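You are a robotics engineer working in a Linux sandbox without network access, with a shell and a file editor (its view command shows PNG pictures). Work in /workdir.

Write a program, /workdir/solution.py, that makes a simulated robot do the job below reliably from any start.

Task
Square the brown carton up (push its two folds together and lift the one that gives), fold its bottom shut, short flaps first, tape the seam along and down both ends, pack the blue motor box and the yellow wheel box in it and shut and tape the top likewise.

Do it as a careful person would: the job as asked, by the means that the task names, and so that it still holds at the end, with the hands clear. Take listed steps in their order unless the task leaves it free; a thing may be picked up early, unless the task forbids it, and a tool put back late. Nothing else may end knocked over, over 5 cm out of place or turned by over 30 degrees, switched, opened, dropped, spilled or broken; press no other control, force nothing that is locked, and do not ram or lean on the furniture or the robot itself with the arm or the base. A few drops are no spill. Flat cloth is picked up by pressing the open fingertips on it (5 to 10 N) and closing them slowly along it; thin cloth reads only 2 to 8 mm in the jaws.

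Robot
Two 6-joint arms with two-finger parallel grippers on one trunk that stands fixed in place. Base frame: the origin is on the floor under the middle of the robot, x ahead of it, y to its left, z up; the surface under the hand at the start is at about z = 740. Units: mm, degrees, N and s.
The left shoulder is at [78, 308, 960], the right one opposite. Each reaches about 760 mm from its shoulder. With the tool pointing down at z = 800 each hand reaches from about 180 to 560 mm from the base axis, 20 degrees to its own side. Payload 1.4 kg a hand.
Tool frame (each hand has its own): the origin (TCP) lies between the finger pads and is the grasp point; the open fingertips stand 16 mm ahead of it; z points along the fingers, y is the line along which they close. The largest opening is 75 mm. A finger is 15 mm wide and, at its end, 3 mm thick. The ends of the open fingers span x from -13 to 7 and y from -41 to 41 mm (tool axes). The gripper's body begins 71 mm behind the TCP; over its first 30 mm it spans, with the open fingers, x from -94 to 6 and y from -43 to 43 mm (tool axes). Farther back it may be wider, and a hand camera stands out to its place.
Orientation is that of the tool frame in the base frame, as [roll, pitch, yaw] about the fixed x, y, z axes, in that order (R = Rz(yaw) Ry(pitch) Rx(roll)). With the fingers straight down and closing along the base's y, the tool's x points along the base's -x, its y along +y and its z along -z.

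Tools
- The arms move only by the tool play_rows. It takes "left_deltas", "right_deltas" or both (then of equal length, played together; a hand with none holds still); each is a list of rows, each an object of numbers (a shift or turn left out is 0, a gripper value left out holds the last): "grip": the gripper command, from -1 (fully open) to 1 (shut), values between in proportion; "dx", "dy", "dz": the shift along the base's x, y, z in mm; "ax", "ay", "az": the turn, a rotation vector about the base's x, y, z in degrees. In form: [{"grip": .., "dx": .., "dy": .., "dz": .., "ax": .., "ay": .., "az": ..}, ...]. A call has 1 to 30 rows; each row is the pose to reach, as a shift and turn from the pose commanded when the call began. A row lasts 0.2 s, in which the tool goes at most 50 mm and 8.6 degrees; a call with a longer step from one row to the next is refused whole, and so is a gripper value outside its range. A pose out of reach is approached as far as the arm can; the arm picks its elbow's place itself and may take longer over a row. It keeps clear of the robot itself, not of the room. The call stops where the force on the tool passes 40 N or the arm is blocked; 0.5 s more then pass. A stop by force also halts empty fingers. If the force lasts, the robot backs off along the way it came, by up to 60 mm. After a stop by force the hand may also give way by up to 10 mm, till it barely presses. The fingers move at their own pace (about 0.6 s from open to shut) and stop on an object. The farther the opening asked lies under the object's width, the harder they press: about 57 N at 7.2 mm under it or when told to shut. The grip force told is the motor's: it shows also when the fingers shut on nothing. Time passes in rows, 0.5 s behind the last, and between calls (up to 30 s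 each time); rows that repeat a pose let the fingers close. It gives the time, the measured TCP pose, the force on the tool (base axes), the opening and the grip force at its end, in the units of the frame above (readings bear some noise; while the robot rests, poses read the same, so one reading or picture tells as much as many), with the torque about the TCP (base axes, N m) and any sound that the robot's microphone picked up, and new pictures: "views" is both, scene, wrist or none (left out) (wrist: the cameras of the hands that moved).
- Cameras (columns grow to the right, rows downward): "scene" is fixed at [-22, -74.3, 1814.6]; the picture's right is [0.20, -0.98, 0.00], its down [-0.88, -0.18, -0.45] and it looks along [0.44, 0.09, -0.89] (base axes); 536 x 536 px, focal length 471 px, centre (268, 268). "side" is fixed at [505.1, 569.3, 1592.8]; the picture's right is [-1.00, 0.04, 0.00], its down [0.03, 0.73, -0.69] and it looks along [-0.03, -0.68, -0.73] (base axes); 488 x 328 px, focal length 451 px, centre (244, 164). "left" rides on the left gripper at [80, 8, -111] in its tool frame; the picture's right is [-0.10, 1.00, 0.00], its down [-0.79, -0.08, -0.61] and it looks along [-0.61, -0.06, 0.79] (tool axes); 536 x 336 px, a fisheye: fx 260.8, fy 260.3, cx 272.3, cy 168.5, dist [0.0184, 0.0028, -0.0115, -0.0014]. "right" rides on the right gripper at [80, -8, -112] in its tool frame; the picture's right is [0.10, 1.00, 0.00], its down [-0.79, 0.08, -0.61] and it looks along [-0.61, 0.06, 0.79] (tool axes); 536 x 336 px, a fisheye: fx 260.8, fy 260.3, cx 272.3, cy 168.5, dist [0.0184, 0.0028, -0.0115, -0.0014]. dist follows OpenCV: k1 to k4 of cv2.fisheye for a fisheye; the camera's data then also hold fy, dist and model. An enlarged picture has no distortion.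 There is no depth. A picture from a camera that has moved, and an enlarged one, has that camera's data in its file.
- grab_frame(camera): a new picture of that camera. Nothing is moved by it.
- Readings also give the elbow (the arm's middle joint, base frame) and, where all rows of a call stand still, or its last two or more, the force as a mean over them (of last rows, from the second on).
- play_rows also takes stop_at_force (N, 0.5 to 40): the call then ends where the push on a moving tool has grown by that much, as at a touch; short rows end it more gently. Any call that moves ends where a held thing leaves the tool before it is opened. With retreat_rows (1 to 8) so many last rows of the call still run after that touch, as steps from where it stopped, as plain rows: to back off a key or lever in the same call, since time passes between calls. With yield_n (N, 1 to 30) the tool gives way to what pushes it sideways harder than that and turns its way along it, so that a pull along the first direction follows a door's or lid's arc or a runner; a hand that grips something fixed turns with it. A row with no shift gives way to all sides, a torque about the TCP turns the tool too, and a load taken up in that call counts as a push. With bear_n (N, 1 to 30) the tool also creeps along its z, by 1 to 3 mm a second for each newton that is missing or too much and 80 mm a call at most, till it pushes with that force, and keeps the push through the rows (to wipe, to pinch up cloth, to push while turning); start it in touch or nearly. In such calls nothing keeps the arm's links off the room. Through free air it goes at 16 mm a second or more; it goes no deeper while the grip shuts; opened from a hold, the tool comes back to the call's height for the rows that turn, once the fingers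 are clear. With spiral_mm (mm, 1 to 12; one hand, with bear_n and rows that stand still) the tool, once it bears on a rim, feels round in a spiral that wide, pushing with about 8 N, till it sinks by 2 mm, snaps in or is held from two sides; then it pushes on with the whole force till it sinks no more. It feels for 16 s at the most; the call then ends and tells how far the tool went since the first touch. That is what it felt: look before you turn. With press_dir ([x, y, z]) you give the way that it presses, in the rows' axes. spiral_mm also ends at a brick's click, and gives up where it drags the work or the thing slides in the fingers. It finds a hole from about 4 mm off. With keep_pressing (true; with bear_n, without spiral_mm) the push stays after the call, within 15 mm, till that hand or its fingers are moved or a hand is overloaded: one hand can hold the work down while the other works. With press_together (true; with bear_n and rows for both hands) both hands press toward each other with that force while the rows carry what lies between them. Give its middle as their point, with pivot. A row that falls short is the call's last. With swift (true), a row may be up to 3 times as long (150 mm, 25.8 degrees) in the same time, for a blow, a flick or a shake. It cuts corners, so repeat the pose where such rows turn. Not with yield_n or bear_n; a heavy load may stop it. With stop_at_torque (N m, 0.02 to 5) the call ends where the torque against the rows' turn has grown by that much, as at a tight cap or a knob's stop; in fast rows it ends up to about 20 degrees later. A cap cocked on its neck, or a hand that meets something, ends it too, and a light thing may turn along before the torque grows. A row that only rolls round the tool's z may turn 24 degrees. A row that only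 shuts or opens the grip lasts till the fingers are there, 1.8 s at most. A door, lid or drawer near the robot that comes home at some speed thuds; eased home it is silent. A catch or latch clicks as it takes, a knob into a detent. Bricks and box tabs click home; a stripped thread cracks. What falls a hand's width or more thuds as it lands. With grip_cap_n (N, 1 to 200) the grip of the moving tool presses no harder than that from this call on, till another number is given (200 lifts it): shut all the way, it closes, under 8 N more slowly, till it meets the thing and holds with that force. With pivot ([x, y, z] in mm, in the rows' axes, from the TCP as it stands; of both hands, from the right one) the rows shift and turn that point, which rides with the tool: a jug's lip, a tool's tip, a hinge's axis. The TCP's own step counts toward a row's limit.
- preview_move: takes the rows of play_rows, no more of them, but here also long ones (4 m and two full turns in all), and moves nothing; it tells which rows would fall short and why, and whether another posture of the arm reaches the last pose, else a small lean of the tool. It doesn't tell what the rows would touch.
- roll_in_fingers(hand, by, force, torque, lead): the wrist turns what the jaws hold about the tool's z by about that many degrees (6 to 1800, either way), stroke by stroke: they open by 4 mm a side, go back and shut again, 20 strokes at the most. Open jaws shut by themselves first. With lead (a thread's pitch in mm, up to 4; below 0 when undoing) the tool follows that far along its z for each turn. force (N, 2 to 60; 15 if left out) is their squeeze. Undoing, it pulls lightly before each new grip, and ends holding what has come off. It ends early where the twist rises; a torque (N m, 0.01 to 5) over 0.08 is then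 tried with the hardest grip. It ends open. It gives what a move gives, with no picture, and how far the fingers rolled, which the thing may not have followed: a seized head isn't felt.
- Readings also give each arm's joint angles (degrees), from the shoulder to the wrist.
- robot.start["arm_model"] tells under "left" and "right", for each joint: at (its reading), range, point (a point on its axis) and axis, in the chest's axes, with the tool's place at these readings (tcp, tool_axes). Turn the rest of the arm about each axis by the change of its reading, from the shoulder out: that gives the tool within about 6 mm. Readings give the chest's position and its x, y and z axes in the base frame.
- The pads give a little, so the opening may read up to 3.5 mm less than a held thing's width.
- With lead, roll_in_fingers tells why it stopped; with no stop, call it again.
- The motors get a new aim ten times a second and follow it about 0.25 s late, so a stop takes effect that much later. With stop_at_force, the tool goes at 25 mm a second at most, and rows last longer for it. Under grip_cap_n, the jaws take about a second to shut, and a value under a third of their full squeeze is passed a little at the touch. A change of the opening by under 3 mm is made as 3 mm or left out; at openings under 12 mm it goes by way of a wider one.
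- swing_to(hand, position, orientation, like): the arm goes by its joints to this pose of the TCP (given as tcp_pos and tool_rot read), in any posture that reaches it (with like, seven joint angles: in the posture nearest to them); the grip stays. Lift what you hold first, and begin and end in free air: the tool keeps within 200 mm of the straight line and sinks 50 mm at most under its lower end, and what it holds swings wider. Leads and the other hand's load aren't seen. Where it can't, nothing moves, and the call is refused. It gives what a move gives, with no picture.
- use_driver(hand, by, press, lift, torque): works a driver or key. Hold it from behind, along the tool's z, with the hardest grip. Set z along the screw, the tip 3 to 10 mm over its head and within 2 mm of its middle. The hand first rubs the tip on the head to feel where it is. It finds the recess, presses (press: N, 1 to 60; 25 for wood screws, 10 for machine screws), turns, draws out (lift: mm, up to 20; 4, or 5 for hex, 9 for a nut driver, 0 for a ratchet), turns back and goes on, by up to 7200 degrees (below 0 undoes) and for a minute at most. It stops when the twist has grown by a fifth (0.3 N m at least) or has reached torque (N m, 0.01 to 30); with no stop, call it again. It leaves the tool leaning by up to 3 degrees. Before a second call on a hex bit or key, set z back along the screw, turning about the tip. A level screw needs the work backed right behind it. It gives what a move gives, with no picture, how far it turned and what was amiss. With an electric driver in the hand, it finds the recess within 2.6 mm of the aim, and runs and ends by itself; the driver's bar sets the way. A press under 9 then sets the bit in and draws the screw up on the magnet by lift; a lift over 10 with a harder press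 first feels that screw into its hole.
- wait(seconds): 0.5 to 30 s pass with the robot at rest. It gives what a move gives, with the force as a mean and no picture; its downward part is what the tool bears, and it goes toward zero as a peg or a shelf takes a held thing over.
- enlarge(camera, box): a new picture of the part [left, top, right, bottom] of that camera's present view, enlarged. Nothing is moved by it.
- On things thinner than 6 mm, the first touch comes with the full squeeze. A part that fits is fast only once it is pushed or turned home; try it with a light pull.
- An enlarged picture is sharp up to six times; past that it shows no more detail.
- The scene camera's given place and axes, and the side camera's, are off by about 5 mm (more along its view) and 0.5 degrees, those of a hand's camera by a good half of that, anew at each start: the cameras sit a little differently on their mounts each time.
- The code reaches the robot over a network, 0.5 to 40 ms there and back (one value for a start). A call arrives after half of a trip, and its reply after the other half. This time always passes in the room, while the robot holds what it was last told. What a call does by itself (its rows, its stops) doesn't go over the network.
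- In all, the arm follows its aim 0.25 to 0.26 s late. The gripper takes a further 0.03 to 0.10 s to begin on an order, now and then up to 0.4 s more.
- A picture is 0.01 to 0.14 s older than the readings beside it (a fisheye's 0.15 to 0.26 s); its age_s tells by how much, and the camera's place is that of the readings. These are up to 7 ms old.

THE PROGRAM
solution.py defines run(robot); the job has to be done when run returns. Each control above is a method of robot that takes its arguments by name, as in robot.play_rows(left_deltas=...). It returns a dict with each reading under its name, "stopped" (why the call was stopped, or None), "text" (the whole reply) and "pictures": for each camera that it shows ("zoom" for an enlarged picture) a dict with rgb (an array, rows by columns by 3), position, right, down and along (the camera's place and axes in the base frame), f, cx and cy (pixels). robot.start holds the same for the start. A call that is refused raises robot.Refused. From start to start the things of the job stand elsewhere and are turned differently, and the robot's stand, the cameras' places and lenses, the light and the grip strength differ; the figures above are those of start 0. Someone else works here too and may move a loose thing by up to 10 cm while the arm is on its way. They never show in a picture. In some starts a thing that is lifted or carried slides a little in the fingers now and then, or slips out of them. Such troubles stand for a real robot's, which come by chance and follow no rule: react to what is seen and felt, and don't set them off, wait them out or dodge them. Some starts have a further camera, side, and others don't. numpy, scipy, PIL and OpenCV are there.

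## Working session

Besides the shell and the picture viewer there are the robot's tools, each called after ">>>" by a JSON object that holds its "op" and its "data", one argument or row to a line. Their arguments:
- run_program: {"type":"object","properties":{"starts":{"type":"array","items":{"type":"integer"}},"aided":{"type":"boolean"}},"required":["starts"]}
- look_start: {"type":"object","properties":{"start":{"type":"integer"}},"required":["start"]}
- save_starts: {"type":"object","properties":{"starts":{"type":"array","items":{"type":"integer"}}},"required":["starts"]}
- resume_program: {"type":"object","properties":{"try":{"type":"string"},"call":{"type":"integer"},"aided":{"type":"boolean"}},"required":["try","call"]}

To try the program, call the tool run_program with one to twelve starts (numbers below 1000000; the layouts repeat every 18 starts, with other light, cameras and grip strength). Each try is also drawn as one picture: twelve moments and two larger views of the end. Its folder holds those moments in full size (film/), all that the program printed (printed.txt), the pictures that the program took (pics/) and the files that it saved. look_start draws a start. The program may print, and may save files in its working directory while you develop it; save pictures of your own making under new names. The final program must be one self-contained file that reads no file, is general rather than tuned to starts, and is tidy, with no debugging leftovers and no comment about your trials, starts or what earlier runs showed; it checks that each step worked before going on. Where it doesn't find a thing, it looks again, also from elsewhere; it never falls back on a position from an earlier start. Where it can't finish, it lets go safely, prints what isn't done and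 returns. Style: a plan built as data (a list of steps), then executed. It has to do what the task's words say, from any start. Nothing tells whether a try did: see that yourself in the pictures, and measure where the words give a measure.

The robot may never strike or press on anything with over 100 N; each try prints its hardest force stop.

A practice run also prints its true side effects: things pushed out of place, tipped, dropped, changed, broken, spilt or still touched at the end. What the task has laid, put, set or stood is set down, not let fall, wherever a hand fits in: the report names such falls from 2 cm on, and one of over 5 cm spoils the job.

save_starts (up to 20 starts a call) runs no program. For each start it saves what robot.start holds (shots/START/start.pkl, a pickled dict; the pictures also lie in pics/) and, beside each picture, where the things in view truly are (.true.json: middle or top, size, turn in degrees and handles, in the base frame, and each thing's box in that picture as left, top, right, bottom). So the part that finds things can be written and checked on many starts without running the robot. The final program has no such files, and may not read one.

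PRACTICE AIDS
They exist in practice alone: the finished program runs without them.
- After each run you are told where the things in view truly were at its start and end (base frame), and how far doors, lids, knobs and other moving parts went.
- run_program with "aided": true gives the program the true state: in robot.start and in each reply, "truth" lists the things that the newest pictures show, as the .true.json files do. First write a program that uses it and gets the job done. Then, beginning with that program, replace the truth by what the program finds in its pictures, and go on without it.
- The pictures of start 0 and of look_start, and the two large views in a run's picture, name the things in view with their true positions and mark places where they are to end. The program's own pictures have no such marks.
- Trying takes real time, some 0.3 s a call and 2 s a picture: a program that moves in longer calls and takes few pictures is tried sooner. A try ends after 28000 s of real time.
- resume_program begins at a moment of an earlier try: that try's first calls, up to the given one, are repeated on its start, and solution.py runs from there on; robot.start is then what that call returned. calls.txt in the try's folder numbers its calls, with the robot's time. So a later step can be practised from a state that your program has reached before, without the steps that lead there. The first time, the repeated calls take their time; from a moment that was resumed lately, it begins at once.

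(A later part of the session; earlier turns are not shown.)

>>> {"op": "run_program", "data": {
  "starts": [155,158,156,154,144,146,149,150,153,159],
  "aided": false
}}

```text
start 155: the program ran to its end; ended at 2603 s after 1285 calls; force stops 1, the hardest at 40 N; side effects: none; picture: runs/090_start155/film.png
truly, at the start (base frame, mm): brown carton middle [285.0, -114.0, 742.0], turned -130.0 degrees; blue motor box middle [506.0, 4.0, 764.0], turned -145.0 degrees; brown carton inside top [251.0, -86.0, 828.0], turned -130.0 degrees; yellow wheel box middle [434.0, 81.0, 760.0], turned -8.0 degrees; brown carton back top flap middle [247.0, -305.0, 752.0], turned to 0.0 degrees (shut 90.0, open 0.0); leaflet middle [498.0, -383.0, 873.0], turned -135.0 degrees; brown carton back wall middle [176.0, -245.0, 752.0], turned to 178.0 degrees (shut 90.0, open 0.0); brown carton front top flap middle [357.0, -175.0, 742.0], turned to 0.0 degrees (shut 90.0, open 0.0); brown carton left top flap middle [376.0, -145.0, 749.0], turned to 0.0 degrees (shut 90.0, open 0.0); brown carton left wall middle [307.0, -88.0, 749.0], turned to 2.0 degrees (shut 90.0, open 0.0); brown carton back bottom flap middle [104.0, -184.0, 752.0], turned to 0.0 degrees (shut 90.0, open 0.0); brown carton front bottom flap middle [213.0, -54.0, 742.0], turned to 0.0 degrees (shut 90.0, open 0.0); brown carton left bottom flap middle [239.0, -30.0, 749.0], turned to 0.0 degrees (shut 90.0, open 0.0); red tape gun middle [31.0, -442.0, 769.0], turned -47.0 degrees
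truly, at the end (base frame, mm): brown carton middle [366.0, 16.0, 876.0], turned -88.0 degrees; blue motor box middle [-80.0, -666.0, 764.0], turned 68.0 degrees; brown carton inside top [453.0, 19.0, 921.0], turned -88.0 degrees; yellow wheel box middle [264.0, -589.0, 760.0], turned -57.0 degrees; brown carton left bottom flap middle [446.0, 116.0, 966.0], turned to 6.4 degrees (shut 90.0, open 0.0); brown carton front bottom flap middle [365.0, 16.0, 970.0], turned to -1.2 degrees (shut 90.0, open 0.0); brown carton right bottom flap middle [455.0, -122.0, 966.0], turned to 0.5 degrees (shut 90.0, open 0.0); brown carton left wall middle [447.0, 121.0, 876.0], turned to 76.8 degrees (shut 90.0, open 0.0); leaflet middle [498.0, -383.0, 873.0], turned -135.0 degrees; brown carton right wall middle [455.0, -122.0, 876.0], turned to 76.8 degrees (shut 90.0, open 0.0); brown carton left top flap middle [447.0, 121.0, 787.0], turned to -0.0 degrees (shut 90.0, open 0.0); red tape gun middle [31.0, -442.0, 769.0], turned -47.0 degrees; brown carton back bottom flap middle [537.0, -17.0, 970.0], turned to -0.7 degrees (shut 90.0, open 0.0); brown carton right top flap middle [455.0, -123.0, 787.0], turned to -0.8 degrees (shut 90.0, open 0.0); brown carton front top flap middle [366.0, 16.0, 783.0], turned to 0.6 degrees (shut 90.0, open 0.0)
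truly, parts that move: brown carton back top flap turns from 90 (shut) to 0 (open) degrees: 0 at the start, 0 to 3.5 on the way, 1.4 at the end; brown carton back wall turns from 90 (shut) to 0 (open) degrees: 178 at the start, 68.1 to 178 on the way, 103.2 at the end; brown carton front top flap turns from 90 (shut) to 0 (open) degrees: 0 at the start, 0 to 1.4 on the way, 0.6 at the end; brown carton left top flap turns from 90 (shut) to 0 (open) degrees: 0 at the start, 0 to 0 on the way, -0 at the end; brown carton left wall turns from 90 (shut) to 0 (open) degrees: 2 at the start, 2 to 111.9 on the way, 76.8 at the end; brown carton back bottom flap turns from 90 (shut) to 0 (open) degrees: 0 at the start, -2.9 to 0 on the way, -0.7 at the end; brown carton front bottom flap turns from 90 (shut) to 0 (open) degrees: 0 at the start, -3 to 0.1 on the way, -1.2 at the end; brown carton left bottom flap turns from 90 (shut) to 0 (open) degrees: 0 at the start, -0.1 to 13.5 on the way, 6.4 at the end
Could not square the carton up: stopped in row 6 (right hand): the force on the tool passed its limit at 40 N (the readings are from after the stop); the commanded pose is now the measured one.
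Could not fold the short bottom flaps: the carton does not come to its place.
Could not fold the short bottom flaps: the carton does not come to its place.
Could not fold the short bottom flaps: the carton does not come to its place.
Could not fold the short bottom flaps: the carton does not come to its place.
Could not fold the short bottom flaps: the carton does not come to its place.
Could not fold the short bottom flaps: the carton does not come to its place.
Could not fold the short bottom flaps: the carton does not come to its place.
Not done: fold the short bottom flaps; fold the long bottom flaps; tape the bottom; turn the carton over; pack the blue motor box; pack the yellow wheel box; fold the short top flaps; fold the long top flaps; tape the top; put the tape gun back.

start 158: the program ran to its end; ended at 1659 s after 687 calls; force stops 0; side effects: none; picture: runs/090_start158/film.png
truly, at the start (base frame, mm): brown carton middle [293.0, -173.0, 742.0], turned -135.0 degrees; blue motor box middle [461.0, -76.0, 764.0], turned 36.0 degrees; brown carton inside top [262.0, -142.0, 828.0], turned -135.0 degrees; yellow wheel box middle [556.0, 36.0, 760.0], turned 117.0 degrees; brown carton front top flap middle [360.0, -240.0, 742.0], turned to 0.0 degrees (shut 90.0, open 0.0); brown carton back top flap middle [240.0, -360.0, 752.0], turned to 0.0 degrees (shut 90.0, open 0.0); brown carton left top flap middle [382.0, -212.0, 749.0], turned to 0.0 degrees (shut 90.0, open 0.0); brown carton back wall middle [173.0, -293.0, 752.0], turned to 178.0 degrees (shut 90.0, open 0.0); brown carton left wall middle [318.0, -148.0, 749.0], turned to 2.0 degrees (shut 90.0, open 0.0); leaflet middle [445.0, -445.0, 873.0], turned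 -135.0 degrees; brown carton front bottom flap middle [227.0, -107.0, 742.0], turned to 0.0 degrees (shut 90.0, open 0.0); brown carton back bottom flap middle [107.0, -227.0, 752.0], turned to 0.0 degrees (shut 90.0, open 0.0); brown carton left bottom flap middle [255.0, -85.0, 749.0], turned to 0.0 degrees (shut 90.0, open 0.0); red tape gun middle [6.0, -495.0, 769.0], turned -35.0 degrees
truly, at the end (base frame, mm): brown carton middle [540.0, 12.0, 792.0], turned -43.0 degrees; leaflet middle [445.0, -445.0, 873.0], turned -135.0 degrees; brown carton left wall middle [394.0, 30.0, 792.0], turned to 87.7 degrees (shut 90.0, open 0.0); brown carton left top flap middle [427.0, 2.0, 839.0], turned to 90.0 degrees (shut 90.0, open 0.0); brown carton back wall middle [426.0, -118.0, 792.0], turned to 92.3 degrees (shut 90.0, open 0.0); brown carton back top flap middle [455.0, -87.0, 843.0], turned to 90.2 degrees (shut 90.0, open 0.0); red tape gun middle [2.0, -498.0, 769.0], turned -33.0 degrees; brown carton right top flap middle [539.0, -108.0, 838.0], turned to 91.6 degrees (shut 90.0, open 0.0); brown carton front top flap middle [511.0, -19.0, 843.0], turned to 90.2 degrees (shut 90.0, open 0.0); brown carton left bottom flap middle [427.0, 2.0, 745.0], turned to 89.7 degrees (shut 90.0, open 0.0); brown carton right wall middle [572.0, -137.0, 792.0], turned to 87.7 degrees (shut 90.0, open 0.0); brown carton back bottom flap middle [455.0, -87.0, 742.0], turned to 90.0 degrees (shut 90.0, open 0.0)
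truly, parts that move: brown carton front top flap turns from 90 (shut) to 0 (open) degrees: 0 at the start, -0.1 to 90.3 on the way, 90.2 at the end; brown carton back top flap turns from 90 (shut) to 0 (open) degrees: 0 at the start, -0.5 to 90.3 on the way, 90.2 at the end; brown carton left top flap turns from 90 (shut) to 0 (open) degrees: 0 at the start, 0 to 115.2 on the way, 90 at the end; brown carton back wall turns from 90 (shut) to 0 (open) degrees: 178 at the start, 45 to 178 on the way, 92.3 at the end; brown carton left wall turns from 90 (shut) to 0 (open) degrees: 2 at the start, 2 to 135 on the way, 87.7 at the end; brown carton front bottom flap turns from 90 (shut) to 0 (open) degrees: 0 at the start, -0.3 to 90.3 on the way, 90 at the end; brown carton back bottom flap turns from 90 (shut) to 0 (open) degrees: 0 at the start, 0 to 90.3 on the way, 90 at the end; brown carton left bottom flap turns from 90 (shut) to 0 (open) degrees: 0 at the start, 0 to 150.2 on the way, 89.7 at the end
Could not tape the bottom: the tape does not lie all along the seam and down both ends.
The carton is packed, shut and taped.

start 156: the program ran to its end; ended at 330 s after 135 calls; force stops 8, the hardest at 55 N; side effects: motor box is still touched; tape gun is still touched; picture: runs/090_start156/film.png
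truly, at the start (base frame, mm): brown carton middle [329.0, -138.0, 742.0], turned -135.0 degrees; blue motor box middle [595.0, 54.0, 764.0], turned -35.0 degrees; brown carton inside top [297.0, -106.0, 828.0], turned -135.0 degrees; yellow wheel box middle [549.0, -30.0, 760.0], turned -58.0 degrees; leaflet middle [480.0, -409.0, 873.0], turned -135.0 degrees; brown carton front top flap middle [395.0, -204.0, 742.0], turned to 0.0 degrees (shut 90.0, open 0.0); brown carton back top flap middle [275.0, -324.0, 752.0], turned to 0.0 degrees (shut 90.0, open 0.0); brown carton left top flap middle [417.0, -177.0, 749.0], turned to 0.0 degrees (shut 90.0, open 0.0); brown carton right top flap middle [247.0, -346.0, 745.0], turned to -0.0 degrees (shut 90.0, open 0.0); brown carton back wall middle [209.0, -258.0, 752.0], turned to 178.0 degrees (shut 90.0, open 0.0); brown carton left wall middle [354.0, -113.0, 749.0], turned to 2.0 degrees (shut 90.0, open 0.0); brown carton front bottom flap middle [262.0, -72.0, 742.0], turned to 0.0 degrees (shut 90.0, open 0.0); brown carton left bottom flap middle [290.0, -49.0, 749.0], turned to 0.0 degrees (shut 90.0, open 0.0); brown carton back bottom flap middle [142.0, -192.0, 752.0], turned to 0.0 degrees (shut 90.0, open 0.0); red tape gun middle [41.0, -460.0, 769.0], turned -35.0 degrees
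truly, at the end (base frame, mm): brown carton middle [329.0, -138.0, 742.0], turned -135.0 degrees; blue motor box middle [152.0, -749.0, 803.0], turned -90.0 degrees; brown carton inside top [297.0, -106.0, 828.0], turned -135.0 degrees; yellow wheel box middle [227.0, -602.0, 760.0], turned -63.0 degrees; red tape gun middle [42.0, -461.0, 769.0], turned -34.0 degrees; brown carton right top flap middle [247.0, -346.0, 745.0], turned to -0.0 degrees (shut 90.0, open 0.0); brown carton back top flap middle [275.0, -324.0, 752.0], turned to 0.0 degrees (shut 90.0, open 0.0); brown carton left bottom flap middle [290.0, -49.0, 749.0], turned to 0.0 degrees (shut 90.0, open 0.0)
truly, parts that move: brown carton front top flap turns from 90 (shut) to 0 (open) degrees: 0 at the start, 0 to 0 on the way, 0 at the end; brown carton back top flap turns from 90 (shut) to 0 (open) degrees: 0 at the start, 0 to 0 on the way, 0 at the end; brown carton left top flap turns from 90 (shut) to 0 (open) degrees: 0 at the start, 0 to 0 on the way, 0 at the end; brown carton right top flap turns from 90 (shut) to 0 (open) degrees: -0 at the start, -0 to -0 on the way, -0 at the end; brown carton back wall turns from 90 (shut) to 0 (open) degrees: 178 at the start, 178 to 178 on the way, 178 at the end; brown carton left wall turns from 90 (shut) to 0 (open) degrees: 2 at the start, 2 to 2 on the way, 2 at the end; brown carton front bottom flap turns from 90 (shut) to 0 (open) degrees: 0 at the start, 0 to 0 on the way, 0 at the end; brown carton left bottom flap turns from 90 (shut) to 0 (open) degrees: 0 at the start, 0 to 0 on the way, 0 at the end
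Could not clear the work place: stopped in row 7 (right hand): the force on the tool passed its limit at 50 N (the readings are from after the stop); the commanded pose is now the measured one.
Could not clear the work place: stopped in row 7 (right hand): the force on the tool passed its limit at 46 N (the readings are from after the stop); the commanded pose is now the measured one.
Could not clear the work place: stopped in row 7 (right hand): the force on the tool passed its limit at 46 N (the readings are from after the stop); the commanded pose is now the measured one.
Could not clear the work place: stopped in row 7 (right hand): the force on the tool passed its limit at 40 N (the readings are from after the stop); the commanded pose is now the measured one.
Could not clear the work place: stopped in row 7 (right hand): the force on the tool passed its limit at 55 N (the readings are from after the stop); the commanded pose is now the measured one.
Could not clear the work place: stopped in row 7 (right hand): the force on the tool passed its limit at 46 N (the readings are from after the stop); the commanded pose is now the measured one.
Could not clear the work place: stopped in row 7 (right hand): the force on the tool passed its limit at 54 N (the readings are from after the stop); the commanded pose is now the measured one.
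Not done: clear the work place; bring the flat carton within reach; square the carton up; stand it with its bottom up; fold the short bottom flaps; fold the long bottom flaps; tape the bottom; turn the carton over; pack the blue motor box; pack the yellow wheel box; fold the short top flaps; fold the long top flaps; tape the top; put the tape gun back.

start 154: the program ran to its end; ended at 1482 s after 643 calls; force stops 1, the hardest at 40 N; side effects: none; picture: runs/090_start154/film.png
truly, at the start (base frame, mm): brown carton middle [329.0, -138.0, 742.0], turned -135.0 degrees; blue motor box middle [629.0, -71.0, 764.0], turned -54.0 degrees; brown carton inside top [297.0, -106.0, 828.0], turned -135.0 degrees; yellow wheel box middle [393.0, 88.0, 760.0], turned 136.0 degrees; leaflet middle [480.0, -409.0, 873.0], turned -135.0 degrees; brown carton front top flap middle [395.0, -204.0, 742.0], turned to 0.0 degrees (shut 90.0, open 0.0); brown carton back top flap middle [275.0, -324.0, 752.0], turned to 0.0 degrees (shut 90.0, open 0.0); brown carton left top flap middle [417.0, -177.0, 749.0], turned to 0.0 degrees (shut 90.0, open 0.0); brown carton left bottom flap middle [290.0, -49.0, 749.0], turned to 0.0 degrees (shut 90.0, open 0.0); brown carton front bottom flap middle [262.0, -72.0, 742.0], turned to 0.0 degrees (shut 90.0, open 0.0); brown carton back wall middle [209.0, -258.0, 752.0], turned to 178.0 degrees (shut 90.0, open 0.0); brown carton left wall middle [354.0, -113.0, 749.0], turned to 2.0 degrees (shut 90.0, open 0.0); brown carton back bottom flap middle [142.0, -192.0, 752.0], turned to 0.0 degrees (shut 90.0, open 0.0); red tape gun middle [41.0, -460.0, 769.0], turned -35.0 degrees
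truly, at the end (base frame, mm): brown carton middle [507.0, 57.0, 792.0], turned -37.0 degrees; blue motor box middle [478.0, 40.0, 770.0], turned 144.0 degrees; brown carton inside top [455.0, -12.0, 748.0], turned -37.0 degrees; yellow wheel box middle [439.0, -17.0, 766.0], turned -37.0 degrees; leaflet middle [480.0, -409.0, 873.0], turned -135.0 degrees; brown carton left top flap middle [396.0, 34.0, 839.0], turned to 89.9 degrees (shut 90.0, open 0.0); brown carton left wall middle [360.0, 59.0, 792.0], turned to 87.8 degrees (shut 90.0, open 0.0); brown carton front top flap middle [481.0, 23.0, 843.0], turned to 90.2 degrees (shut 90.0, open 0.0); red tape gun middle [29.0, -462.0, 769.0], turned -26.0 degrees; brown carton left bottom flap middle [396.0, 34.0, 745.0], turned to 89.7 degrees (shut 90.0, open 0.0); brown carton back wall middle [408.0, -85.0, 792.0], turned to 92.2 degrees (shut 90.0, open 0.0); brown carton back top flap middle [434.0, -51.0, 843.0], turned to 90.2 degrees (shut 90.0, open 0.0)
truly, parts that move: brown carton front top flap turns from 90 (shut) to 0 (open) degrees: 0 at the start, 0 to 90.3 on the way, 90.2 at the end; brown carton back top flap turns from 90 (shut) to 0 (open) degrees: 0 at the start, -0.3 to 90.3 on the way, 90.2 at the end; brown carton left top flap turns from 90 (shut) to 0 (open) degrees: 0 at the start, 0 to 107 on the way, 89.9 at the end; brown carton left bottom flap turns from 90 (shut) to 0 (open) degrees: 0 at the start, 0 to 143.6 on the way, 89.7 at the end; brown carton front bottom flap turns from 90 (shut) to 0 (open) degrees: 0 at the start, -0.1 to 90.3 on the way, 90 at the end; brown carton back wall turns from 90 (shut) to 0 (open) degrees: 178 at the start, 45 to 178 on the way,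 92.2 at the end; brown carton left wall turns from 90 (shut) to 0 (open) degrees: 2 at the start, 2 to 135 on the way, 87.8 at the end; brown carton back bottom flap turns from 90 (shut) to 0 (open) degrees: 0 at the start, 0 to 90.3 on the way, 90 at the end
Could not square the carton up: stopped in row 5 (right hand): the force on the tool passed its limit at 40 N (the readings are from after the stop); the commanded pose is now the measured one.
Could not turn the carton over: the carton did not swing right round.
The carton is packed, shut and taped.

start 144: the program ran to its end; ended at 1306 s after 555 calls; force stops 0; side effects: none; picture: runs/090_start144/film.png
truly, at the start (base frame, mm): brown carton middle [511.0, -171.0, 742.0], turned -136.0 degrees; blue motor box middle [668.0, -21.0, 764.0], turned -43.0 degrees; brown carton inside top [480.0, -139.0, 828.0], turned -136.0 degrees; yellow wheel box middle [592.0, 81.0, 760.0], turned -133.0 degrees; brown carton back bottom flap middle [324.0, -223.0, 752.0], turned to 0.0 degrees (shut 90.0, open 0.0); brown carton right bottom flap middle [302.0, -250.0, 745.0], turned to -0.0 degrees (shut 90.0, open 0.0); brown carton back wall middle [390.0, -290.0, 752.0], turned to 178.0 degrees (shut 90.0, open 0.0); brown carton back top flap middle [455.0, -357.0, 752.0], turned to 0.0 degrees (shut 90.0, open 0.0); brown carton front bottom flap middle [446.0, -104.0, 742.0], turned to 0.0 degrees (shut 90.0, open 0.0); brown carton left bottom flap middle [473.0, -82.0, 749.0], turned to 0.0 degrees (shut 90.0, open 0.0); brown carton left wall middle [536.0, -147.0, 749.0], turned to 2.0 degrees (shut 90.0, open 0.0); red tape gun middle [183.0, -499.0, 769.0], turned -27.0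 degrees; brown carton front top flap middle [577.0, -238.0, 742.0], turned to 0.0 degrees (shut 90.0, open 0.0); brown carton left top flap middle [599.0, -211.0, 749.0], turned to 0.0 degrees (shut 90.0, open 0.0); leaflet middle [669.0, -372.0, 873.0], turned -132.0 degrees
truly, at the end (base frame, mm): brown carton middle [538.0, -33.0, 792.0], turned -42.0 degrees; blue motor box middle [508.0, -50.0, 770.0], turned 137.0 degrees; brown carton inside top [481.0, -98.0, 748.0], turned -42.0 degrees; yellow wheel box middle [462.0, -98.0, 766.0], turned -42.0 degrees; red tape gun middle [186.0, -504.0, 769.0], turned -26.0 degrees; brown carton back wall middle [422.0, -162.0, 792.0], turned to 89.6 degrees (shut 90.0, open 0.0); brown carton back top flap middle [451.0, -130.0, 843.0], turned to 90.2 degrees (shut 90.0, open 0.0); brown carton right top flap middle [539.0, -150.0, 839.0], turned to 90.4 degrees (shut 90.0, open 0.0); brown carton left wall middle [389.0, -17.0, 792.0], turned to 90.4 degrees (shut 90.0, open 0.0); brown carton left top flap middle [421.0, -46.0, 839.0], turned to 90.0 degrees (shut 90.0, open 0.0); brown carton back bottom flap middle [451.0, -130.0, 742.0], turned to 90.0 degrees (shut 90.0, open 0.0); brown carton right wall middle [571.0, -179.0, 792.0], turned to 90.4 degrees (shut 90.0, open 0.0); brown carton front top flap middle [510.0, -66.0, 843.0], turned to 90.2 degrees (shut 90.0, open 0.0); leaflet middle [669.0, -372.0, 873.0], turned -132.0 degrees
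truly, parts that move: brown carton back bottom flap turns from 90 (shut) to 0 (open) degrees: 0 at the start, -1 to 90.3 on the way, 90 at the end; brown carton right bottom flap turns from 90 (shut) to 0 (open) degrees: -0 at the start, -0 to 149.8 on the way, 89.7 at the end; brown carton back wall turns from 90 (shut) to 0 (open) degrees: 178 at the start, 45 to 178 on the way, 89.6 at the end; brown carton back top flap turns from 90 (shut) to 0 (open) degrees: 0 at the start, -0.8 to 90.6 on the way, 90.2 at the end; brown carton front bottom flap turns from 90 (shut) to 0 (open) degrees: 0 at the start, -1.2 to 90.3 on the way, 90 at the end; brown carton left bottom flap turns from 90 (shut) to 0 (open) degrees: 0 at the start, 0 to 147 on the way, 89.7 at the end; brown carton left wall turns from 90 (shut) to 0 (open) degrees: 2 at the start, 2 to 135 on the way, 90.4 at the end; brown carton front top flap turns from 90 (shut) to 0 (open) degrees: 0 at the start, 0 to 90.3 on the way, 90.2 at the end
The carton is packed, shut and taped.

start 146: the program ran to its end; ended at 1662 s after 741 calls; force stops 2, the hardest at 42 N; side effects: none; picture: runs/090_start146/film.png
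truly, at the start (base frame, mm): brown carton middle [340.0, -203.0, 742.0], turned -132.0 degrees; blue motor box middle [653.0, -31.0, 764.0], turned 40.0 degrees; brown carton inside top [307.0, -173.0, 828.0], turned -132.0 degrees; yellow wheel box middle [446.0, -21.0, 760.0], turned 86.0 degrees; brown carton left wall middle [364.0, -177.0, 749.0], turned to 2.0 degrees (shut 90.0, open 0.0); brown carton back wall middle [225.0, -328.0, 752.0], turned to 178.0 degrees (shut 90.0, open 0.0); brown carton front top flap middle [409.0, -266.0, 742.0], turned to 0.0 degrees (shut 90.0, open 0.0); brown carton left top flap middle [430.0, -238.0, 749.0], turned to 0.0 degrees (shut 90.0, open 0.0); brown carton front bottom flap middle [271.0, -140.0, 742.0], turned to 0.0 degrees (shut 90.0, open 0.0); brown carton left bottom flap middle [297.0, -116.0, 749.0], turned to 0.0 degrees (shut 90.0, open 0.0); brown carton back top flap middle [294.0, -392.0, 752.0], turned to 0.0 degrees (shut 90.0, open 0.0); brown carton back bottom flap middle [156.0, -265.0, 752.0], turned to 0.0 degrees (shut 90.0, open 0.0); leaflet middle [543.0, -439.0, 873.0], turned -136.0 degrees; red tape gun middle [110.0, -522.0, 769.0], turned -55.0 degrees
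truly, at the end (base frame, mm): brown carton middle [528.0, 3.0, 792.0], turned -44.0 degrees; blue motor box middle [498.0, -17.0, 770.0], turned 136.0 degrees; brown carton inside top [467.0, -59.0, 748.0], turned -44.0 degrees; yellow wheel box middle [452.0, -63.0, 766.0], turned 133.0 degrees; leaflet middle [543.0, -439.0, 873.0], turned -136.0 degrees; brown carton left wall middle [382.0, 24.0, 792.0], turned to 87.7 degrees (shut 90.0, open 0.0); brown carton left top flap middle [414.0, -5.0, 839.0], turned to 89.7 degrees (shut 90.0, open 0.0); red tape gun middle [102.0, -525.0, 769.0], turned -55.0 degrees; brown carton back top flap middle [441.0, -95.0, 843.0], turned to 89.9 degrees (shut 90.0, open 0.0); brown carton back wall middle [411.0, -125.0, 792.0], turned to 92.3 degrees (shut 90.0, open 0.0); brown carton front top flap middle [498.0, -28.0, 844.0], turned to 88.4 degrees (shut 90.0, open 0.0); brown carton left bottom flap middle [414.0, -5.0, 745.0], turned to 89.7 degrees (shut 90.0, open 0.0)
truly, parts that move: brown carton left wall turns from 90 (shut) to 0 (open) degrees: 2 at the start, 2 to 135.1 on the way, 87.7 at the end; brown carton back wall turns from 90 (shut) to 0 (open) degrees: 178 at the start, 45 to 178 on the way, 92.3 at the end; brown carton front top flap turns from 90 (shut) to 0 (open) degrees: 0 at the start, 0 to 88.4 on the way, 88.4 at the end; brown carton left top flap turns from 90 (shut) to 0 (open) degrees: 0 at the start, -0.1 to 103.1 on the way, 89.7 at the end; brown carton front bottom flap turns from 90 (shut) to 0 (open) degrees: 0 at the start, -1.4 to 90.3 on the way, 90 at the end; brown carton left bottom flap turns from 90 (shut) to 0 (open) degrees: 0 at the start, 0 to 144.9 on the way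, 89.7 at the end; brown carton back top flap turns from 90 (shut) to 0 (open) degrees: 0 at the start, -1.9 to 90.3 on the way, 89.9 at the end; brown carton back bottom flap turns from 90 (shut) to 0 (open) degrees: 0 at the start, -1.5 to 90.3 on the way, 90 at the end
Could not turn the carton over: the carton did not swing right round.
Could not turn the carton over: stopped in row 4 (left hand): the force on the tool passed its limit at 42 N (the readings are from after the stop); the commanded pose is now the measured one.
Could not turn the carton over: the carton did not swing right round.
The carton is packed, shut and taped.

start 149: the program ran to its end; ended at 1307 s after 563 calls; force stops 0; side effects: none; picture: runs/090_start149/film.png
truly, at the start (base frame, mm): brown carton middle [435.0, -173.0, 742.0], turned -135.0 degrees; blue motor box middle [675.0, 42.0, 764.0], turned 145.0 degrees; brown carton inside top [403.0, -142.0, 828.0], turned -135.0 degrees; yellow wheel box middle [694.0, -146.0, 760.0], turned -107.0 degrees; brown carton back wall middle [315.0, -293.0, 752.0], turned to 178.0 degrees (shut 90.0, open 0.0); brown carton back bottom flap middle [248.0, -227.0, 752.0], turned to 0.0 degrees (shut 90.0, open 0.0); brown carton right bottom flap middle [226.0, -255.0, 745.0], turned to -0.0 degrees (shut 90.0, open 0.0); brown carton back top flap middle [381.0, -360.0, 752.0], turned to 0.0 degrees (shut 90.0, open 0.0); brown carton front bottom flap middle [369.0, -107.0, 742.0], turned to 0.0 degrees (shut 90.0, open 0.0); brown carton left wall middle [460.0, -148.0, 749.0], turned to 2.0 degrees (shut 90.0, open 0.0); brown carton left bottom flap middle [396.0, -85.0, 749.0], turned to 0.0 degrees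 (shut 90.0, open 0.0); brown carton front top flap middle [501.0, -240.0, 742.0], turned to 0.0 degrees (shut 90.0, open 0.0); brown carton left top flap middle [523.0, -212.0, 749.0], turned to 0.0 degrees (shut 90.0, open 0.0); red tape gun middle [147.0, -495.0, 769.0], turned -35.0 degrees; leaflet middle [586.0, -445.0, 873.0], turned -135.0 degrees
truly, at the end (base frame, mm): brown carton middle [531.0, 17.0, 792.0], turned -42.0 degrees; blue motor box middle [503.0, -4.0, 770.0], turned -42.0 degrees; brown carton inside top [473.0, -47.0, 748.0], turned -42.0 degrees; yellow wheel box middle [458.0, -55.0, 766.0], turned -43.0 degrees; red tape gun middle [138.0, -502.0, 769.0], turned -37.0 degrees; leaflet middle [586.0, -445.0, 873.0], turned -135.0 degrees; brown carton left wall middle [385.0, 32.0, 792.0], turned to 87.8 degrees (shut 90.0, open 0.0); brown carton left top flap middle [418.0, 5.0, 839.0], turned to 89.9 degrees (shut 90.0, open 0.0); brown carton back wall middle [419.0, -116.0, 792.0], turned to 92.2 degrees (shut 90.0, open 0.0); brown carton back top flap middle [448.0, -84.0, 843.0], turned to 90.2 degrees (shut 90.0, open 0.0); brown carton right top flap middle [532.0, -104.0, 836.0], turned to 93.7 degrees (shut 90.0, open 0.0); brown carton front top flap middle [502.0, -15.0, 843.0], turned to 90.2 degrees (shut 90.0, open 0.0); brown carton left bottom flap middle [418.0, 5.0, 745.0], turned to 89.7 degrees (shut 90.0, open 0.0); brown carton back bottom flap middle [448.0, -84.0, 742.0], turned to 90.0 degrees (shut 90.0, open 0.0); brown carton right wall middle [565.0, -132.0, 792.0], turned to 87.8 degrees (shut 90.0, open 0.0)
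truly, parts that move: brown carton back wall turns from 90 (shut) to 0 (open) degrees: 178 at the start, 45 to 178 on the way, 92.2 at the end; brown carton back bottom flap turns from 90 (shut) to 0 (open) degrees: 0 at the start, 0 to 90.4 on the way, 90 at the end; brown carton right bottom flap turns from 90 (shut) to 0 (open) degrees: -0 at the start, -0.3 to 154.5 on the way, 89.8 at the end; brown carton back top flap turns from 90 (shut) to 0 (open) degrees: 0 at the start, -0.9 to 90.3 on the way, 90.2 at the end; brown carton front bottom flap turns from 90 (shut) to 0 (open) degrees: 0 at the start, -0.6 to 90.4 on the way, 90 at the end; brown carton left wall turns from 90 (shut) to 0 (open) degrees: 2 at the start, 2 to 135 on the way, 87.8 at the end; brown carton left bottom flap turns from 90 (shut) to 0 (open) degrees: 0 at the start, -0.8 to 155.9 on the way, 89.7 at the end; brown carton front top flap turns from 90 (shut) to 0 (open) degrees: 0 at the start, 0 to 90.3 on the way, 90.2 at the end
The carton is packed, shut and taped.

start 150: the program ran to its end; ended at 1277 s after 560 calls; force stops 0; side effects: none; picture: runs/090_start150/film.png
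truly, at the start (base frame, mm): blue motor box middle [684.0, -140.0, 764.0], turned -2.0 degrees; brown carton inside top [474.0, -212.0, 828.0], turned -135.0 degrees; yellow wheel box middle [595.0, -11.0, 760.0], turned -154.0 degrees; brown carton back bottom flap middle [319.0, -298.0, 752.0], turned to 0.0 degrees (shut 90.0, open 0.0); brown carton right bottom flap middle [297.0, -325.0, 745.0], turned to -0.0 degrees (shut 90.0, open 0.0); brown carton back wall middle [385.0, -364.0, 752.0], turned to 178.0 degrees (shut 90.0, open 0.0); brown carton back top flap middle [452.0, -430.0, 752.0], turned to 0.0 degrees (shut 90.0, open 0.0); brown carton front bottom flap middle [439.0, -178.0, 742.0], turned to 0.0 degrees (shut 90.0, open 0.0); brown carton left bottom flap middle [467.0, -156.0, 749.0], turned to 0.0 degrees (shut 90.0, open 0.0); brown carton left wall middle [530.0, -219.0, 749.0], turned to 2.0 degrees (shut 90.0, open 0.0); brown carton front top flap middle [572.0, -310.0, 742.0], turned to 0.0 degrees (shut 90.0, open 0.0); brown carton left top flap middle [594.0, -283.0, 749.0], turned to 0.0 degrees (shut 90.0, open 0.0); red tape gun middle [218.0, -566.0, 769.0], turned -35.0 degrees; leaflet middle [657.0, -515.0, 873.0], turned -135.0 degrees
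truly, at the end (base frame, mm): brown carton middle [558.0, -87.0, 792.0], turned -47.0 degrees; blue motor box middle [522.0, -106.0, 770.0], turned 134.0 degrees; brown carton inside top [495.0, -146.0, 748.0], turned -47.0 degrees; yellow wheel box middle [473.0, -151.0, 766.0], turned -46.0 degrees; red tape gun middle [209.0, -569.0, 769.0], turned -36.0 degrees; brown carton back wall middle [432.0, -206.0, 792.0], turned to 90.0 degrees (shut 90.0, open 0.0); brown carton back top flap middle [463.0, -176.0, 843.0], turned to 90.2 degrees (shut 90.0, open 0.0); brown carton right top flap middle [549.0, -204.0, 838.0], turned to 91.0 degrees (shut 90.0, open 0.0); brown carton left top flap middle [441.0, -89.0, 839.0], turned to 90.0 degrees (shut 90.0, open 0.0); brown carton back bottom flap middle [463.0, -176.0, 742.0], turned to 90.0 degrees (shut 90.0, open 0.0); brown carton right wall middle [579.0, -235.0, 792.0], turned to 90.0 degrees (shut 90.0, open 0.0); brown carton front top flap middle [527.0, -116.0, 843.0], turned to 90.3 degrees (shut 90.0, open 0.0); brown carton left wall middle [411.0, -58.0, 792.0], turned to 90.0 degrees (shut 90.0, open 0.0)
truly, parts that move: brown carton back bottom flap turns from 90 (shut) to 0 (open) degrees: 0 at the start, -0.1 to 90.3 on the way, 90 at the end; brown carton right bottom flap turns from 90 (shut) to 0 (open) degrees: -0 at the start, -0 to 154.2 on the way, 89.8 at the end; brown carton back wall turns from 90 (shut) to 0 (open) degrees: 178 at the start, 45 to 178 on the way, 90 at the end; brown carton back top flap turns from 90 (shut) to 0 (open) degrees: 0 at the start, -1.4 to 90.5 on the way, 90.2 at the end; brown carton front bottom flap turns from 90 (shut) to 0 (open) degrees: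 0 at the start, 0 to 90.3 on the way, 90 at the end; brown carton left bottom flap turns from 90 (shut) to 0 (open) degrees: 0 at the start, 0 to 142.6 on the way, 89.7 at the end; brown carton left wall turns from 90 (shut) to 0 (open) degrees: 2 at the start, 2 to 135.1 on the way, 90 at the end; brown carton front top flap turns from 90 (shut) to 0 (open) degrees: 0 at the start, -0.4 to 90.3 on the way, 90.3 at the end
The carton is packed, shut and taped.

start 153: the program ran to its end; ended at 1355 s after 601 calls; force stops 0; side effects: none; picture: runs/090_start153/film.png
truly, at the start (base frame, mm): blue motor box middle [545.0, 365.0, 764.0], turned -132.0 degrees; brown carton inside top [385.0, 85.0, 828.0], turned -90.0 degrees; yellow wheel box middle [311.0, 380.0, 760.0], turned 75.0 degrees; red tape gun middle [454.0, -346.0, 769.0], turned 10.0 degrees; brown carton right bottom flap middle [340.0, -120.0, 745.0], turned to -0.0 degrees (shut 90.0, open 0.0); brown carton right wall middle [430.0, -120.0, 745.0], turned to 2.0 degrees (shut 90.0, open 0.0); brown carton back bottom flap middle [336.0, -85.0, 752.0], turned to 0.0 degrees (shut 90.0, open 0.0); brown carton back wall middle [430.0, -85.0, 752.0], turned to 178.0 degrees (shut 90.0, open 0.0); brown carton back top flap middle [524.0, -85.0, 752.0], turned to 0.0 degrees (shut 90.0, open 0.0)
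truly, at the end (base frame, mm): brown carton middle [496.0, 52.0, 792.0], turned -37.0 degrees; blue motor box middle [468.0, 32.0, 770.0], turned 149.0 degrees; brown carton inside top [444.0, -17.0, 748.0], turned -37.0 degrees; yellow wheel box middle [432.0, -22.0, 766.0], turned -37.0 degrees; brown carton left top flap middle [385.0, 29.0, 839.0], turned to 90.0 degrees (shut 90.0, open 0.0); brown carton left wall middle [349.0, 54.0, 792.0], turned to 87.7 degrees (shut 90.0, open 0.0); red tape gun middle [451.0, -350.0, 769.0], turned 11.0 degrees; brown carton front top flap middle [471.0, 18.0, 843.0], turned to 90.3 degrees (shut 90.0, open 0.0); brown carton left bottom flap middle [385.0, 29.0, 745.0], turned to 89.7 degrees (shut 90.0, open 0.0); brown carton back top flap middle [423.0, -56.0, 843.0], turned to 90.2 degrees (shut 90.0, open 0.0); brown carton back wall middle [398.0, -91.0, 792.0], turned to 92.3 degrees (shut 90.0, open 0.0)
truly, parts that move: brown carton right bottom flap turns from 90 (shut) to 0 (open) degrees: -0 at the start, -0.1 to 153.8 on the way, 89.7 at the end; brown carton right wall turns from 90 (shut) to 0 (open) degrees: 2 at the start, 2 to 135.1 on the way, 87.7 at the end; brown carton back bottom flap turns from 90 (shut) to 0 (open) degrees: 0 at the start, -1.5 to 90.3 on the way, 90 at the end; brown carton back wall turns from 90 (shut) to 0 (open) degrees: 178 at the start, 45 to 178 on the way, 92.3 at the end; brown carton back top flap turns from 90 (shut) to 0 (open) degrees: 0 at the start, -0.8 to 90.3 on the way, 90.2 at the end; brown carton left bottom flap turns from 90 (shut) to 0 (open) degrees: 0 at the start, 0 to 146.7 on the way, 89.7 at the end; brown carton front bottom flap turns from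 90 (shut) to 0 (open) degrees: 0 at the start, -0.7 to 90.3 on the way, 90 at the end; brown carton left wall turns from 90 (shut) to 0 (open) degrees: 2 at the start, 2 to 135.1 on the way, 87.7 at the end
The carton is packed, shut and taped.

start 159: the program ran to its end; ended at 1295 s after 562 calls; force stops 0; side effects: none; picture: runs/090_start159/film.png
truly, at the start (base frame, mm): brown carton middle [470.0, -138.0, 742.0], turned -135.0 degrees; blue motor box middle [746.0, -37.0, 764.0], turned -169.0 degrees; brown carton inside top [439.0, -106.0, 828.0], turned -135.0 degrees; yellow wheel box middle [548.0, 136.0, 760.0], turned 106.0 degrees; red tape gun middle [182.0, -460.0, 769.0], turned -35.0 degrees; brown carton right top flap middle [389.0, -346.0, 745.0], turned to -0.0 degrees (shut 90.0, open 0.0); brown carton right wall middle [325.0, -283.0, 745.0], turned to 2.0 degrees (shut 90.0, open 0.0); brown carton back top flap middle [416.0, -324.0, 752.0], turned to 0.0 degrees (shut 90.0, open 0.0); brown carton back wall middle [350.0, -258.0, 752.0], turned to 178.0 degrees (shut 90.0, open 0.0); brown carton right bottom flap middle [262.0, -219.0, 745.0], turned to -0.0 degrees (shut 90.0, open 0.0); brown carton back bottom flap middle [284.0, -192.0, 752.0], turned to 0.0 degrees (shut 90.0, open 0.0); leaflet middle [621.0, -409.0, 873.0], turned -135.0 degrees
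truly, at the end (base frame, mm): brown carton middle [526.0, 6.0, 792.0], turned -43.0 degrees; blue motor box middle [495.0, -18.0, 770.0], turned -45.0 degrees; brown carton inside top [466.0, -57.0, 748.0], turned -43.0 degrees; yellow wheel box middle [450.0, -65.0, 766.0], turned -44.0 degrees; red tape gun middle [184.0, -464.0, 769.0], turned -34.0 degrees; brown carton left wall middle [380.0, 23.0, 792.0], turned to 87.7 degrees (shut 90.0, open 0.0); brown carton left top flap middle [412.0, -5.0, 839.0], turned to 90.0 degrees (shut 90.0, open 0.0); brown carton front top flap middle [496.0, -26.0, 843.0], turned to 90.3 degrees (shut 90.0, open 0.0); brown carton left bottom flap middle [412.0, -5.0, 745.0], turned to 89.7 degrees (shut 90.0, open 0.0); brown carton back top flap middle [441.0, -94.0, 843.0], turned to 90.2 degrees (shut 90.0, open 0.0); brown carton back wall middle [412.0, -125.0, 792.0], turned to 92.3 degrees (shut 90.0, open 0.0); leaflet middle [621.0, -409.0, 873.0], turned -135.0 degrees
truly, parts that move: brown carton right top flap turns from 90 (shut) to 0 (open) degrees: -0 at the start, -0.1 to 152.3 on the way, 92.5 at the end; brown carton right wall turns from 90 (shut) to 0 (open) degrees: 2 at the start, 2 to 135.1 on the way, 87.7 at the end; brown carton back top flap turns from 90 (shut) to 0 (open) degrees: 0 at the start, -1.2 to 90.3 on the way, 90.2 at the end; brown carton back wall turns from 90 (shut) to 0 (open) degrees: 178 at the start, 45 to 178 on the way, 92.3 at the end; brown carton right bottom flap turns from 90 (shut) to 0 (open) degrees: -0 at the start, -0.1 to 151.6 on the way, 89.8 at the end; brown carton back bottom flap turns from 90 (shut) to 0 (open) degrees: 0 at the start, 0 to 90.3 on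 the way, 90 at the end; brown carton left bottom flap turns from 90 (shut) to 0 (open) degrees: 0 at the start, 0 to 152.2 on the way, 89.7 at the end; brown carton front bottom flap turns from 90 (shut) to 0 (open) degrees: 0 at the start, -1 to 90.3 on the way, 90 at the end
The carton is packed, shut and taped.
```

```bash
cd /workdir; tail -50 runs/090_start156/calls.txt | cut -c1-170 | head -50
```

```text
86 215.3 s play_rows
87 216.3 s wait
88 216.4 s grab_frame
89 220.0 s play_rows
90 227.6 s play_rows
91 228.6 s wait
92 228.6 s grab_frame
93 232.5 s play_rows
94 235.8 s play_rows
95 238.3 s play_rows
96 240.7 s play_rows
97 247.6 s play_rows
98 253.1 s play_rows
99 255.1 s play_rows
100 256.0 s play_rows
101 257.4 s play_rows
102 259.7 s play_rows
103 263.2 s play_rows
104 265.3 s play_rows
105 266.2 s play_rows
106 267.6 s play_rows
107 269.9 s play_rows
108 273.5 s play_rows
109 275.6 s play_rows
110 276.5 s play_rows
111 277.9 s play_rows
112 280.2 s play_rows
113 283.8 s play_rows
114 285.9 s play_rows
115 286.9 s play_rows
116 288.2 s play_rows
117 290.5 s play_rows
118 294.1 s play_rows
119 295.9 s play_rows
120 296.9 s play_rows
121 298.2 s play_rows
122 300.5 s play_rows
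123 304.1 s play_rows
124 306.2 s play_rows
125 307.1 s play_rows
126 308.5 s play_rows
127 310.8 s play_rows
128 314.4 s play_rows
129 317.9 s play_rows
130 319.9 s play_rows
131 320.8 s play_rows
132 322.1 s play_rows
133 324.5 s play_rows
134 328.0 s play_rows
135 329.8 s play_rows
```

View /workdir/runs/090_start156/film.png

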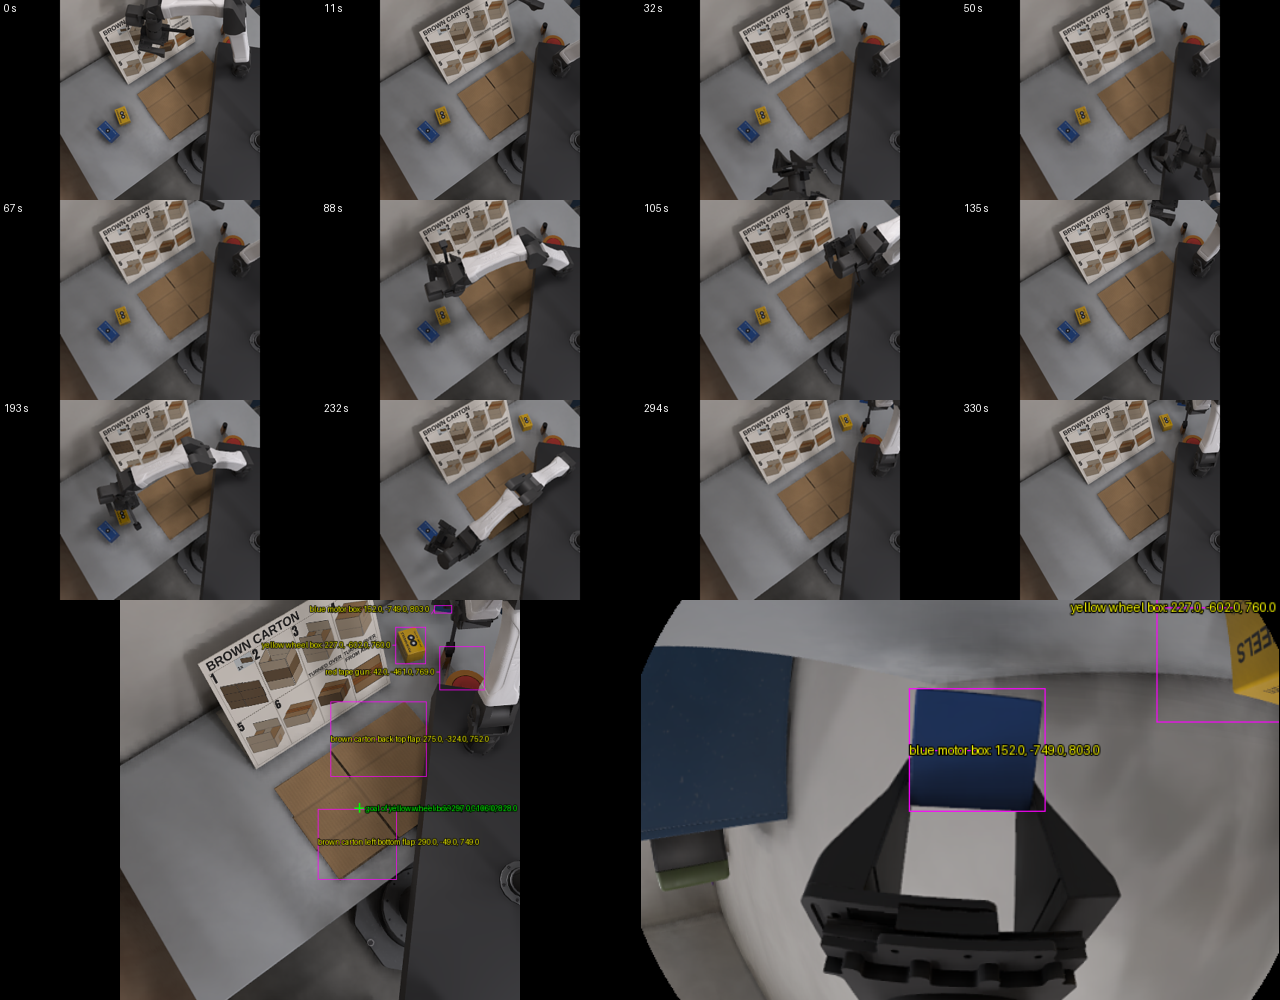

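```bash
cd /workdir; sed -n '/def room(/,/def approach/p' src/70_job.py | head -50; sed -n '/def clear_boxes/,/def slide/p' src/70_job.py | grep -v "#dev" | head -120; sed -n '/def recover/,$p' src/70_job.py | grep -v "#dev" | head -60; grep -n "LEEWAYS" src/*.py
```

```text
    def room(self, *without):
        things = [self.bench, self.gun, *self.boxes.values()]
        without += tuple(load.thing for load in self.loads.values())
        return TRUNK + self.unsure + [solid for thing in things for solid in (thing.bulk() if thing else ())
                                      if not any(thing is other for other in without)]

    def gun_room(self):
        return self.room(self.gun) + self.carton_bulk()

    def around(self, hand):
        """All that a hand has to keep clear of on its way."""
        return self.room() + self.carton_bulk() + self.arm(OTHER[hand], self.hands.q(OTHER[hand]))

    def carton_bulk(self):
        return [solid for carton in (self.carton, *self.maybe) if carton for solid in carton.bulk()]

    def held(self, hand):
        return self.loads[hand].balls if hand in self.loads else ()

    def arm(self, hand, q):
        return arm_solids(hand, q, self.hands.width(hand), self.held(hand))

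    def travel(self, goals, least=0):
        """Brings the hands through free air to their joint angles, one after the other."""
        hands = self.hands
        goals = {hand: q for hand, q in goals.items() if np.abs(q - hands.q(hand)).max() > 0.3}
        room = self.room() + self.carton_bulk()
        options = []
        for order in (list(goals), list(goals)[::-1]):
            q = {hand: hands.q(hand) for hand in SIDE}
            legs = []
            for hand in order:
                other = self.arm(OTHER[hand], q[OTHER[hand]])
                legs.append((hand, *route(hand, q[hand], goals[hand], room + other, hands.width(hand), self.held(hand))))
                q[hand] = goals[hand]
            options.append((min((clear for _, _, clear in legs), default=99), legs))
            if options[-1][0] > 12 or len(goals) < 2:
                break
        clear, legs = max(options, key=lambda option: option[0])
        if clear < 8: self.log('route', round(clear))  #dev
        if clear < least - self.leeway:
            raise Trouble('no free way for the arm')
        for hand, path, _ in legs:
            hands.follow({hand: path[2::2]}, pace=35)

    def withdraw(self, hands=SIDE):
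        self.travel({hand: self.rest[hand] for hand in hands}, least=-60)

    def start(self, strokes):
        """Sets the jaws and goes to the first station of the strokes."""
    def clear_boxes(self):
        """Moves the boxes, nearest first, till each is out of the way and can be packed from where it is."""
        self.needed = self.patches()
        for name in sorted(self.boxes, key=lambda name: radius(self.packer, self.boxes[name].centre)):
            for moves in range(5):
                if self.packable(name) and not in_the_way(self.boxes[name], self.needed):
                    break
                if moves == 4:
                    raise Trouble(f'found no good place for the {name}')
                self.hop(name)

    def hop(self, name):
        def plan(box):
            return best_hop(self.room(box), self.bench, self.carton, box, self.needed, self.packer, self.packings[name])

        _, grip, goal = self.take_box(name, plan, self.fetch)
        lay = grasp_stroke(self.room(), goal, grip).q
        self.loads[grip.hand] = self.loads[grip.hand]._replace(down=lay[:1:-1], out=lay[1::-1])
        self.set_down(grip.hand)
        self.boxes[name] = self.spot(name, goal, grip.hand)
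        self.withdraw([grip.hand])

    def take_box(self, name, plan, shift):
        """Picks a box up by the plan that is made for it, whose second part is the hold. While there is no
        such plan, the box is shifted."""
        for _ in range(7):
            box = self.boxes[name]
            chosen = plan(box)
            if chosen is None:
                shift(name)
                continue
            grip = chosen[1]
            self.withdraw([OTHER[grip.hand]])
            self.start({grip.hand: grasp_stroke(self.room(box), box, grip)})
            self.boxes[name] = seen = self.spot(name, box, grip.hand)
            if same_place(seen, box, 25, 12):
                break
        else:
            raise Trouble(f'the {name} cannot be grasped')
        grasp = {grip.hand: grasp_stroke(self.room(seen), seen, grip)}
        self.travel({grip.hand: grasp[grip.hand].q[0]}, least=-60)
        self.play(grasp, 1, 3, pace=6, rest=1)
        self.hands.jaws([grip.hand], 0, grip_cap_n=25)
        if abs(self.hands.width(grip.hand) - seen.lengths[1]) > 12:
            raise Trouble(f'the {name} is not between the fingers')
        q = grasp[grip.hand].q
        self.loads[grip.hand] = Load(seen, grip.load(seen), q[:1:-1], q[1::-1], WIDEST)
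        self.play(grasp, 3)
        self.check_hold(grip.hand, name, 35)
        return chosen

    def check_hold(self, hand, name, least):
        if self.hands.width(hand) < least:
            raise Trouble(f'the {name} slipped out of the fingers')

    def fetch(self, name):
        """Brings a box that lies too far and too much across for the jaws a little nearer, or turns it."""
        for seen in (False, True):
            box = self.boxes[name]
            strokes, goal = fetch_strokes(self.room(box) + self.carton.bulk() * isinstance(self.carton, Carton), box)
            hand, = strokes
            self.withdraw([OTHER[hand]])
            self.start(strokes)
            if seen:
                self.act(strokes, 7)
            self.boxes[name] = self.spot(name, goal if seen else box, hand)

    # ---- from the flat carton to a standing one

    def slide(self):
    def recover(self):
        """After trouble: backs the hands off, sets down what they hold, and looks where the carton is now."""
        if self.bench is None:
            return
        self.loads = {hand: load for hand, load in self.loads.items() if self.hands.width(hand) > 8}
        order = sorted(SIDE, key=lambda hand: hand in self.loads)
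        moves = [*((self.hands.unwind, hand) for hand in order), (self.hands.relax, SIDE),
                 *((self.back_off, hand) for hand in order), (self.withdraw, order[:1])]
        for move, detail in moves:
            with contextlib.suppress(*self.troubles):
                move(detail)
        for hand in list(self.loads):
            self.set_down(hand)
        self.withdraw()
        self.hands.settle()
        if self.gun:
            self.inspect()

    def look(self, *names):
        self.hands.wait(0.5)
        return self.eyes.look(*names)

    def peep(self, hand, points, facing=UP):
        """A picture of some points, taken by a hand from a posture that suits."""
        self.travel({hand: viewpoint(hand, self.rest[hand], self.around(hand), points, facing)})
        return self.look(hand)

    def find(self, name, thing, pictures):
        """Finds a thing anywhere on the table: in the given pictures, or else in new ones, patch by patch."""
        turns = range(-80, 81, 16) if thing.paint == 'card' else range(0, 360 if thing.paint == 'red' else 180, 20)
        patches = [block(self.bench.at(along), self.bench.yaw, 260, 450, 0) for along in (-470, 470, -240, 240, 0)]
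        for attempt in range(9):
            match = seek(pictures, self.bench, thing._replace(yaw=self.bench.yaw), turns)
            if match.good or attempt and match.likely and isinstance(thing, Gun) and match.thing.tucked:
                return match.thing._replace(yaw=wrap(match.thing.yaw, 360))
            if match.likely and attempt % 2 == 0:
                points = np.vstack(match.thing.parts())
            elif patches:
                points = outline([patches.pop(0)])
            else:
                break
            hand = min(SIDE, key=lambda hand: radius(hand, points.mean(0)) + 1000 * (hand in self.loads))
            pictures = pictures + self.peep(hand, points)
            self.withdraw([hand])
        raise Trouble(f'the {name} is nowhere to be seen')

    def spot(self, name, thing, hand):
        """Looks from a hand for a small thing near its last place, and all over the table if it is not there."""
        turns = range(-40, 41, 20) if thing.paint == 'red' else range(-90, 90, 30)
        match = locate(self.look(hand), thing, turns=turns, bench=self.bench)
        return match.thing if match.good else self.find(name, thing, self.look('scene', *SIDE))

    def spot_gun(self, expected):
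        """Under the trunk the gun shows its hub alone, and is taken to be turned as expected."""
        if expected.tucked:
            match = locate(self.look('right'), expected, bench=self.bench)
            if match.likely and not match.good:
                return match.thing.spun(expected.yaw - match.thing.yaw)
        return self.spot('tape gun', expected, 'right')

src/70_job.py:792:        for attempt, self.leeway in enumerate(LEEWAYS):
src/70_job.py:806:LEEWAYS = 3, 6, 6, 9, 9, 12, 14
```

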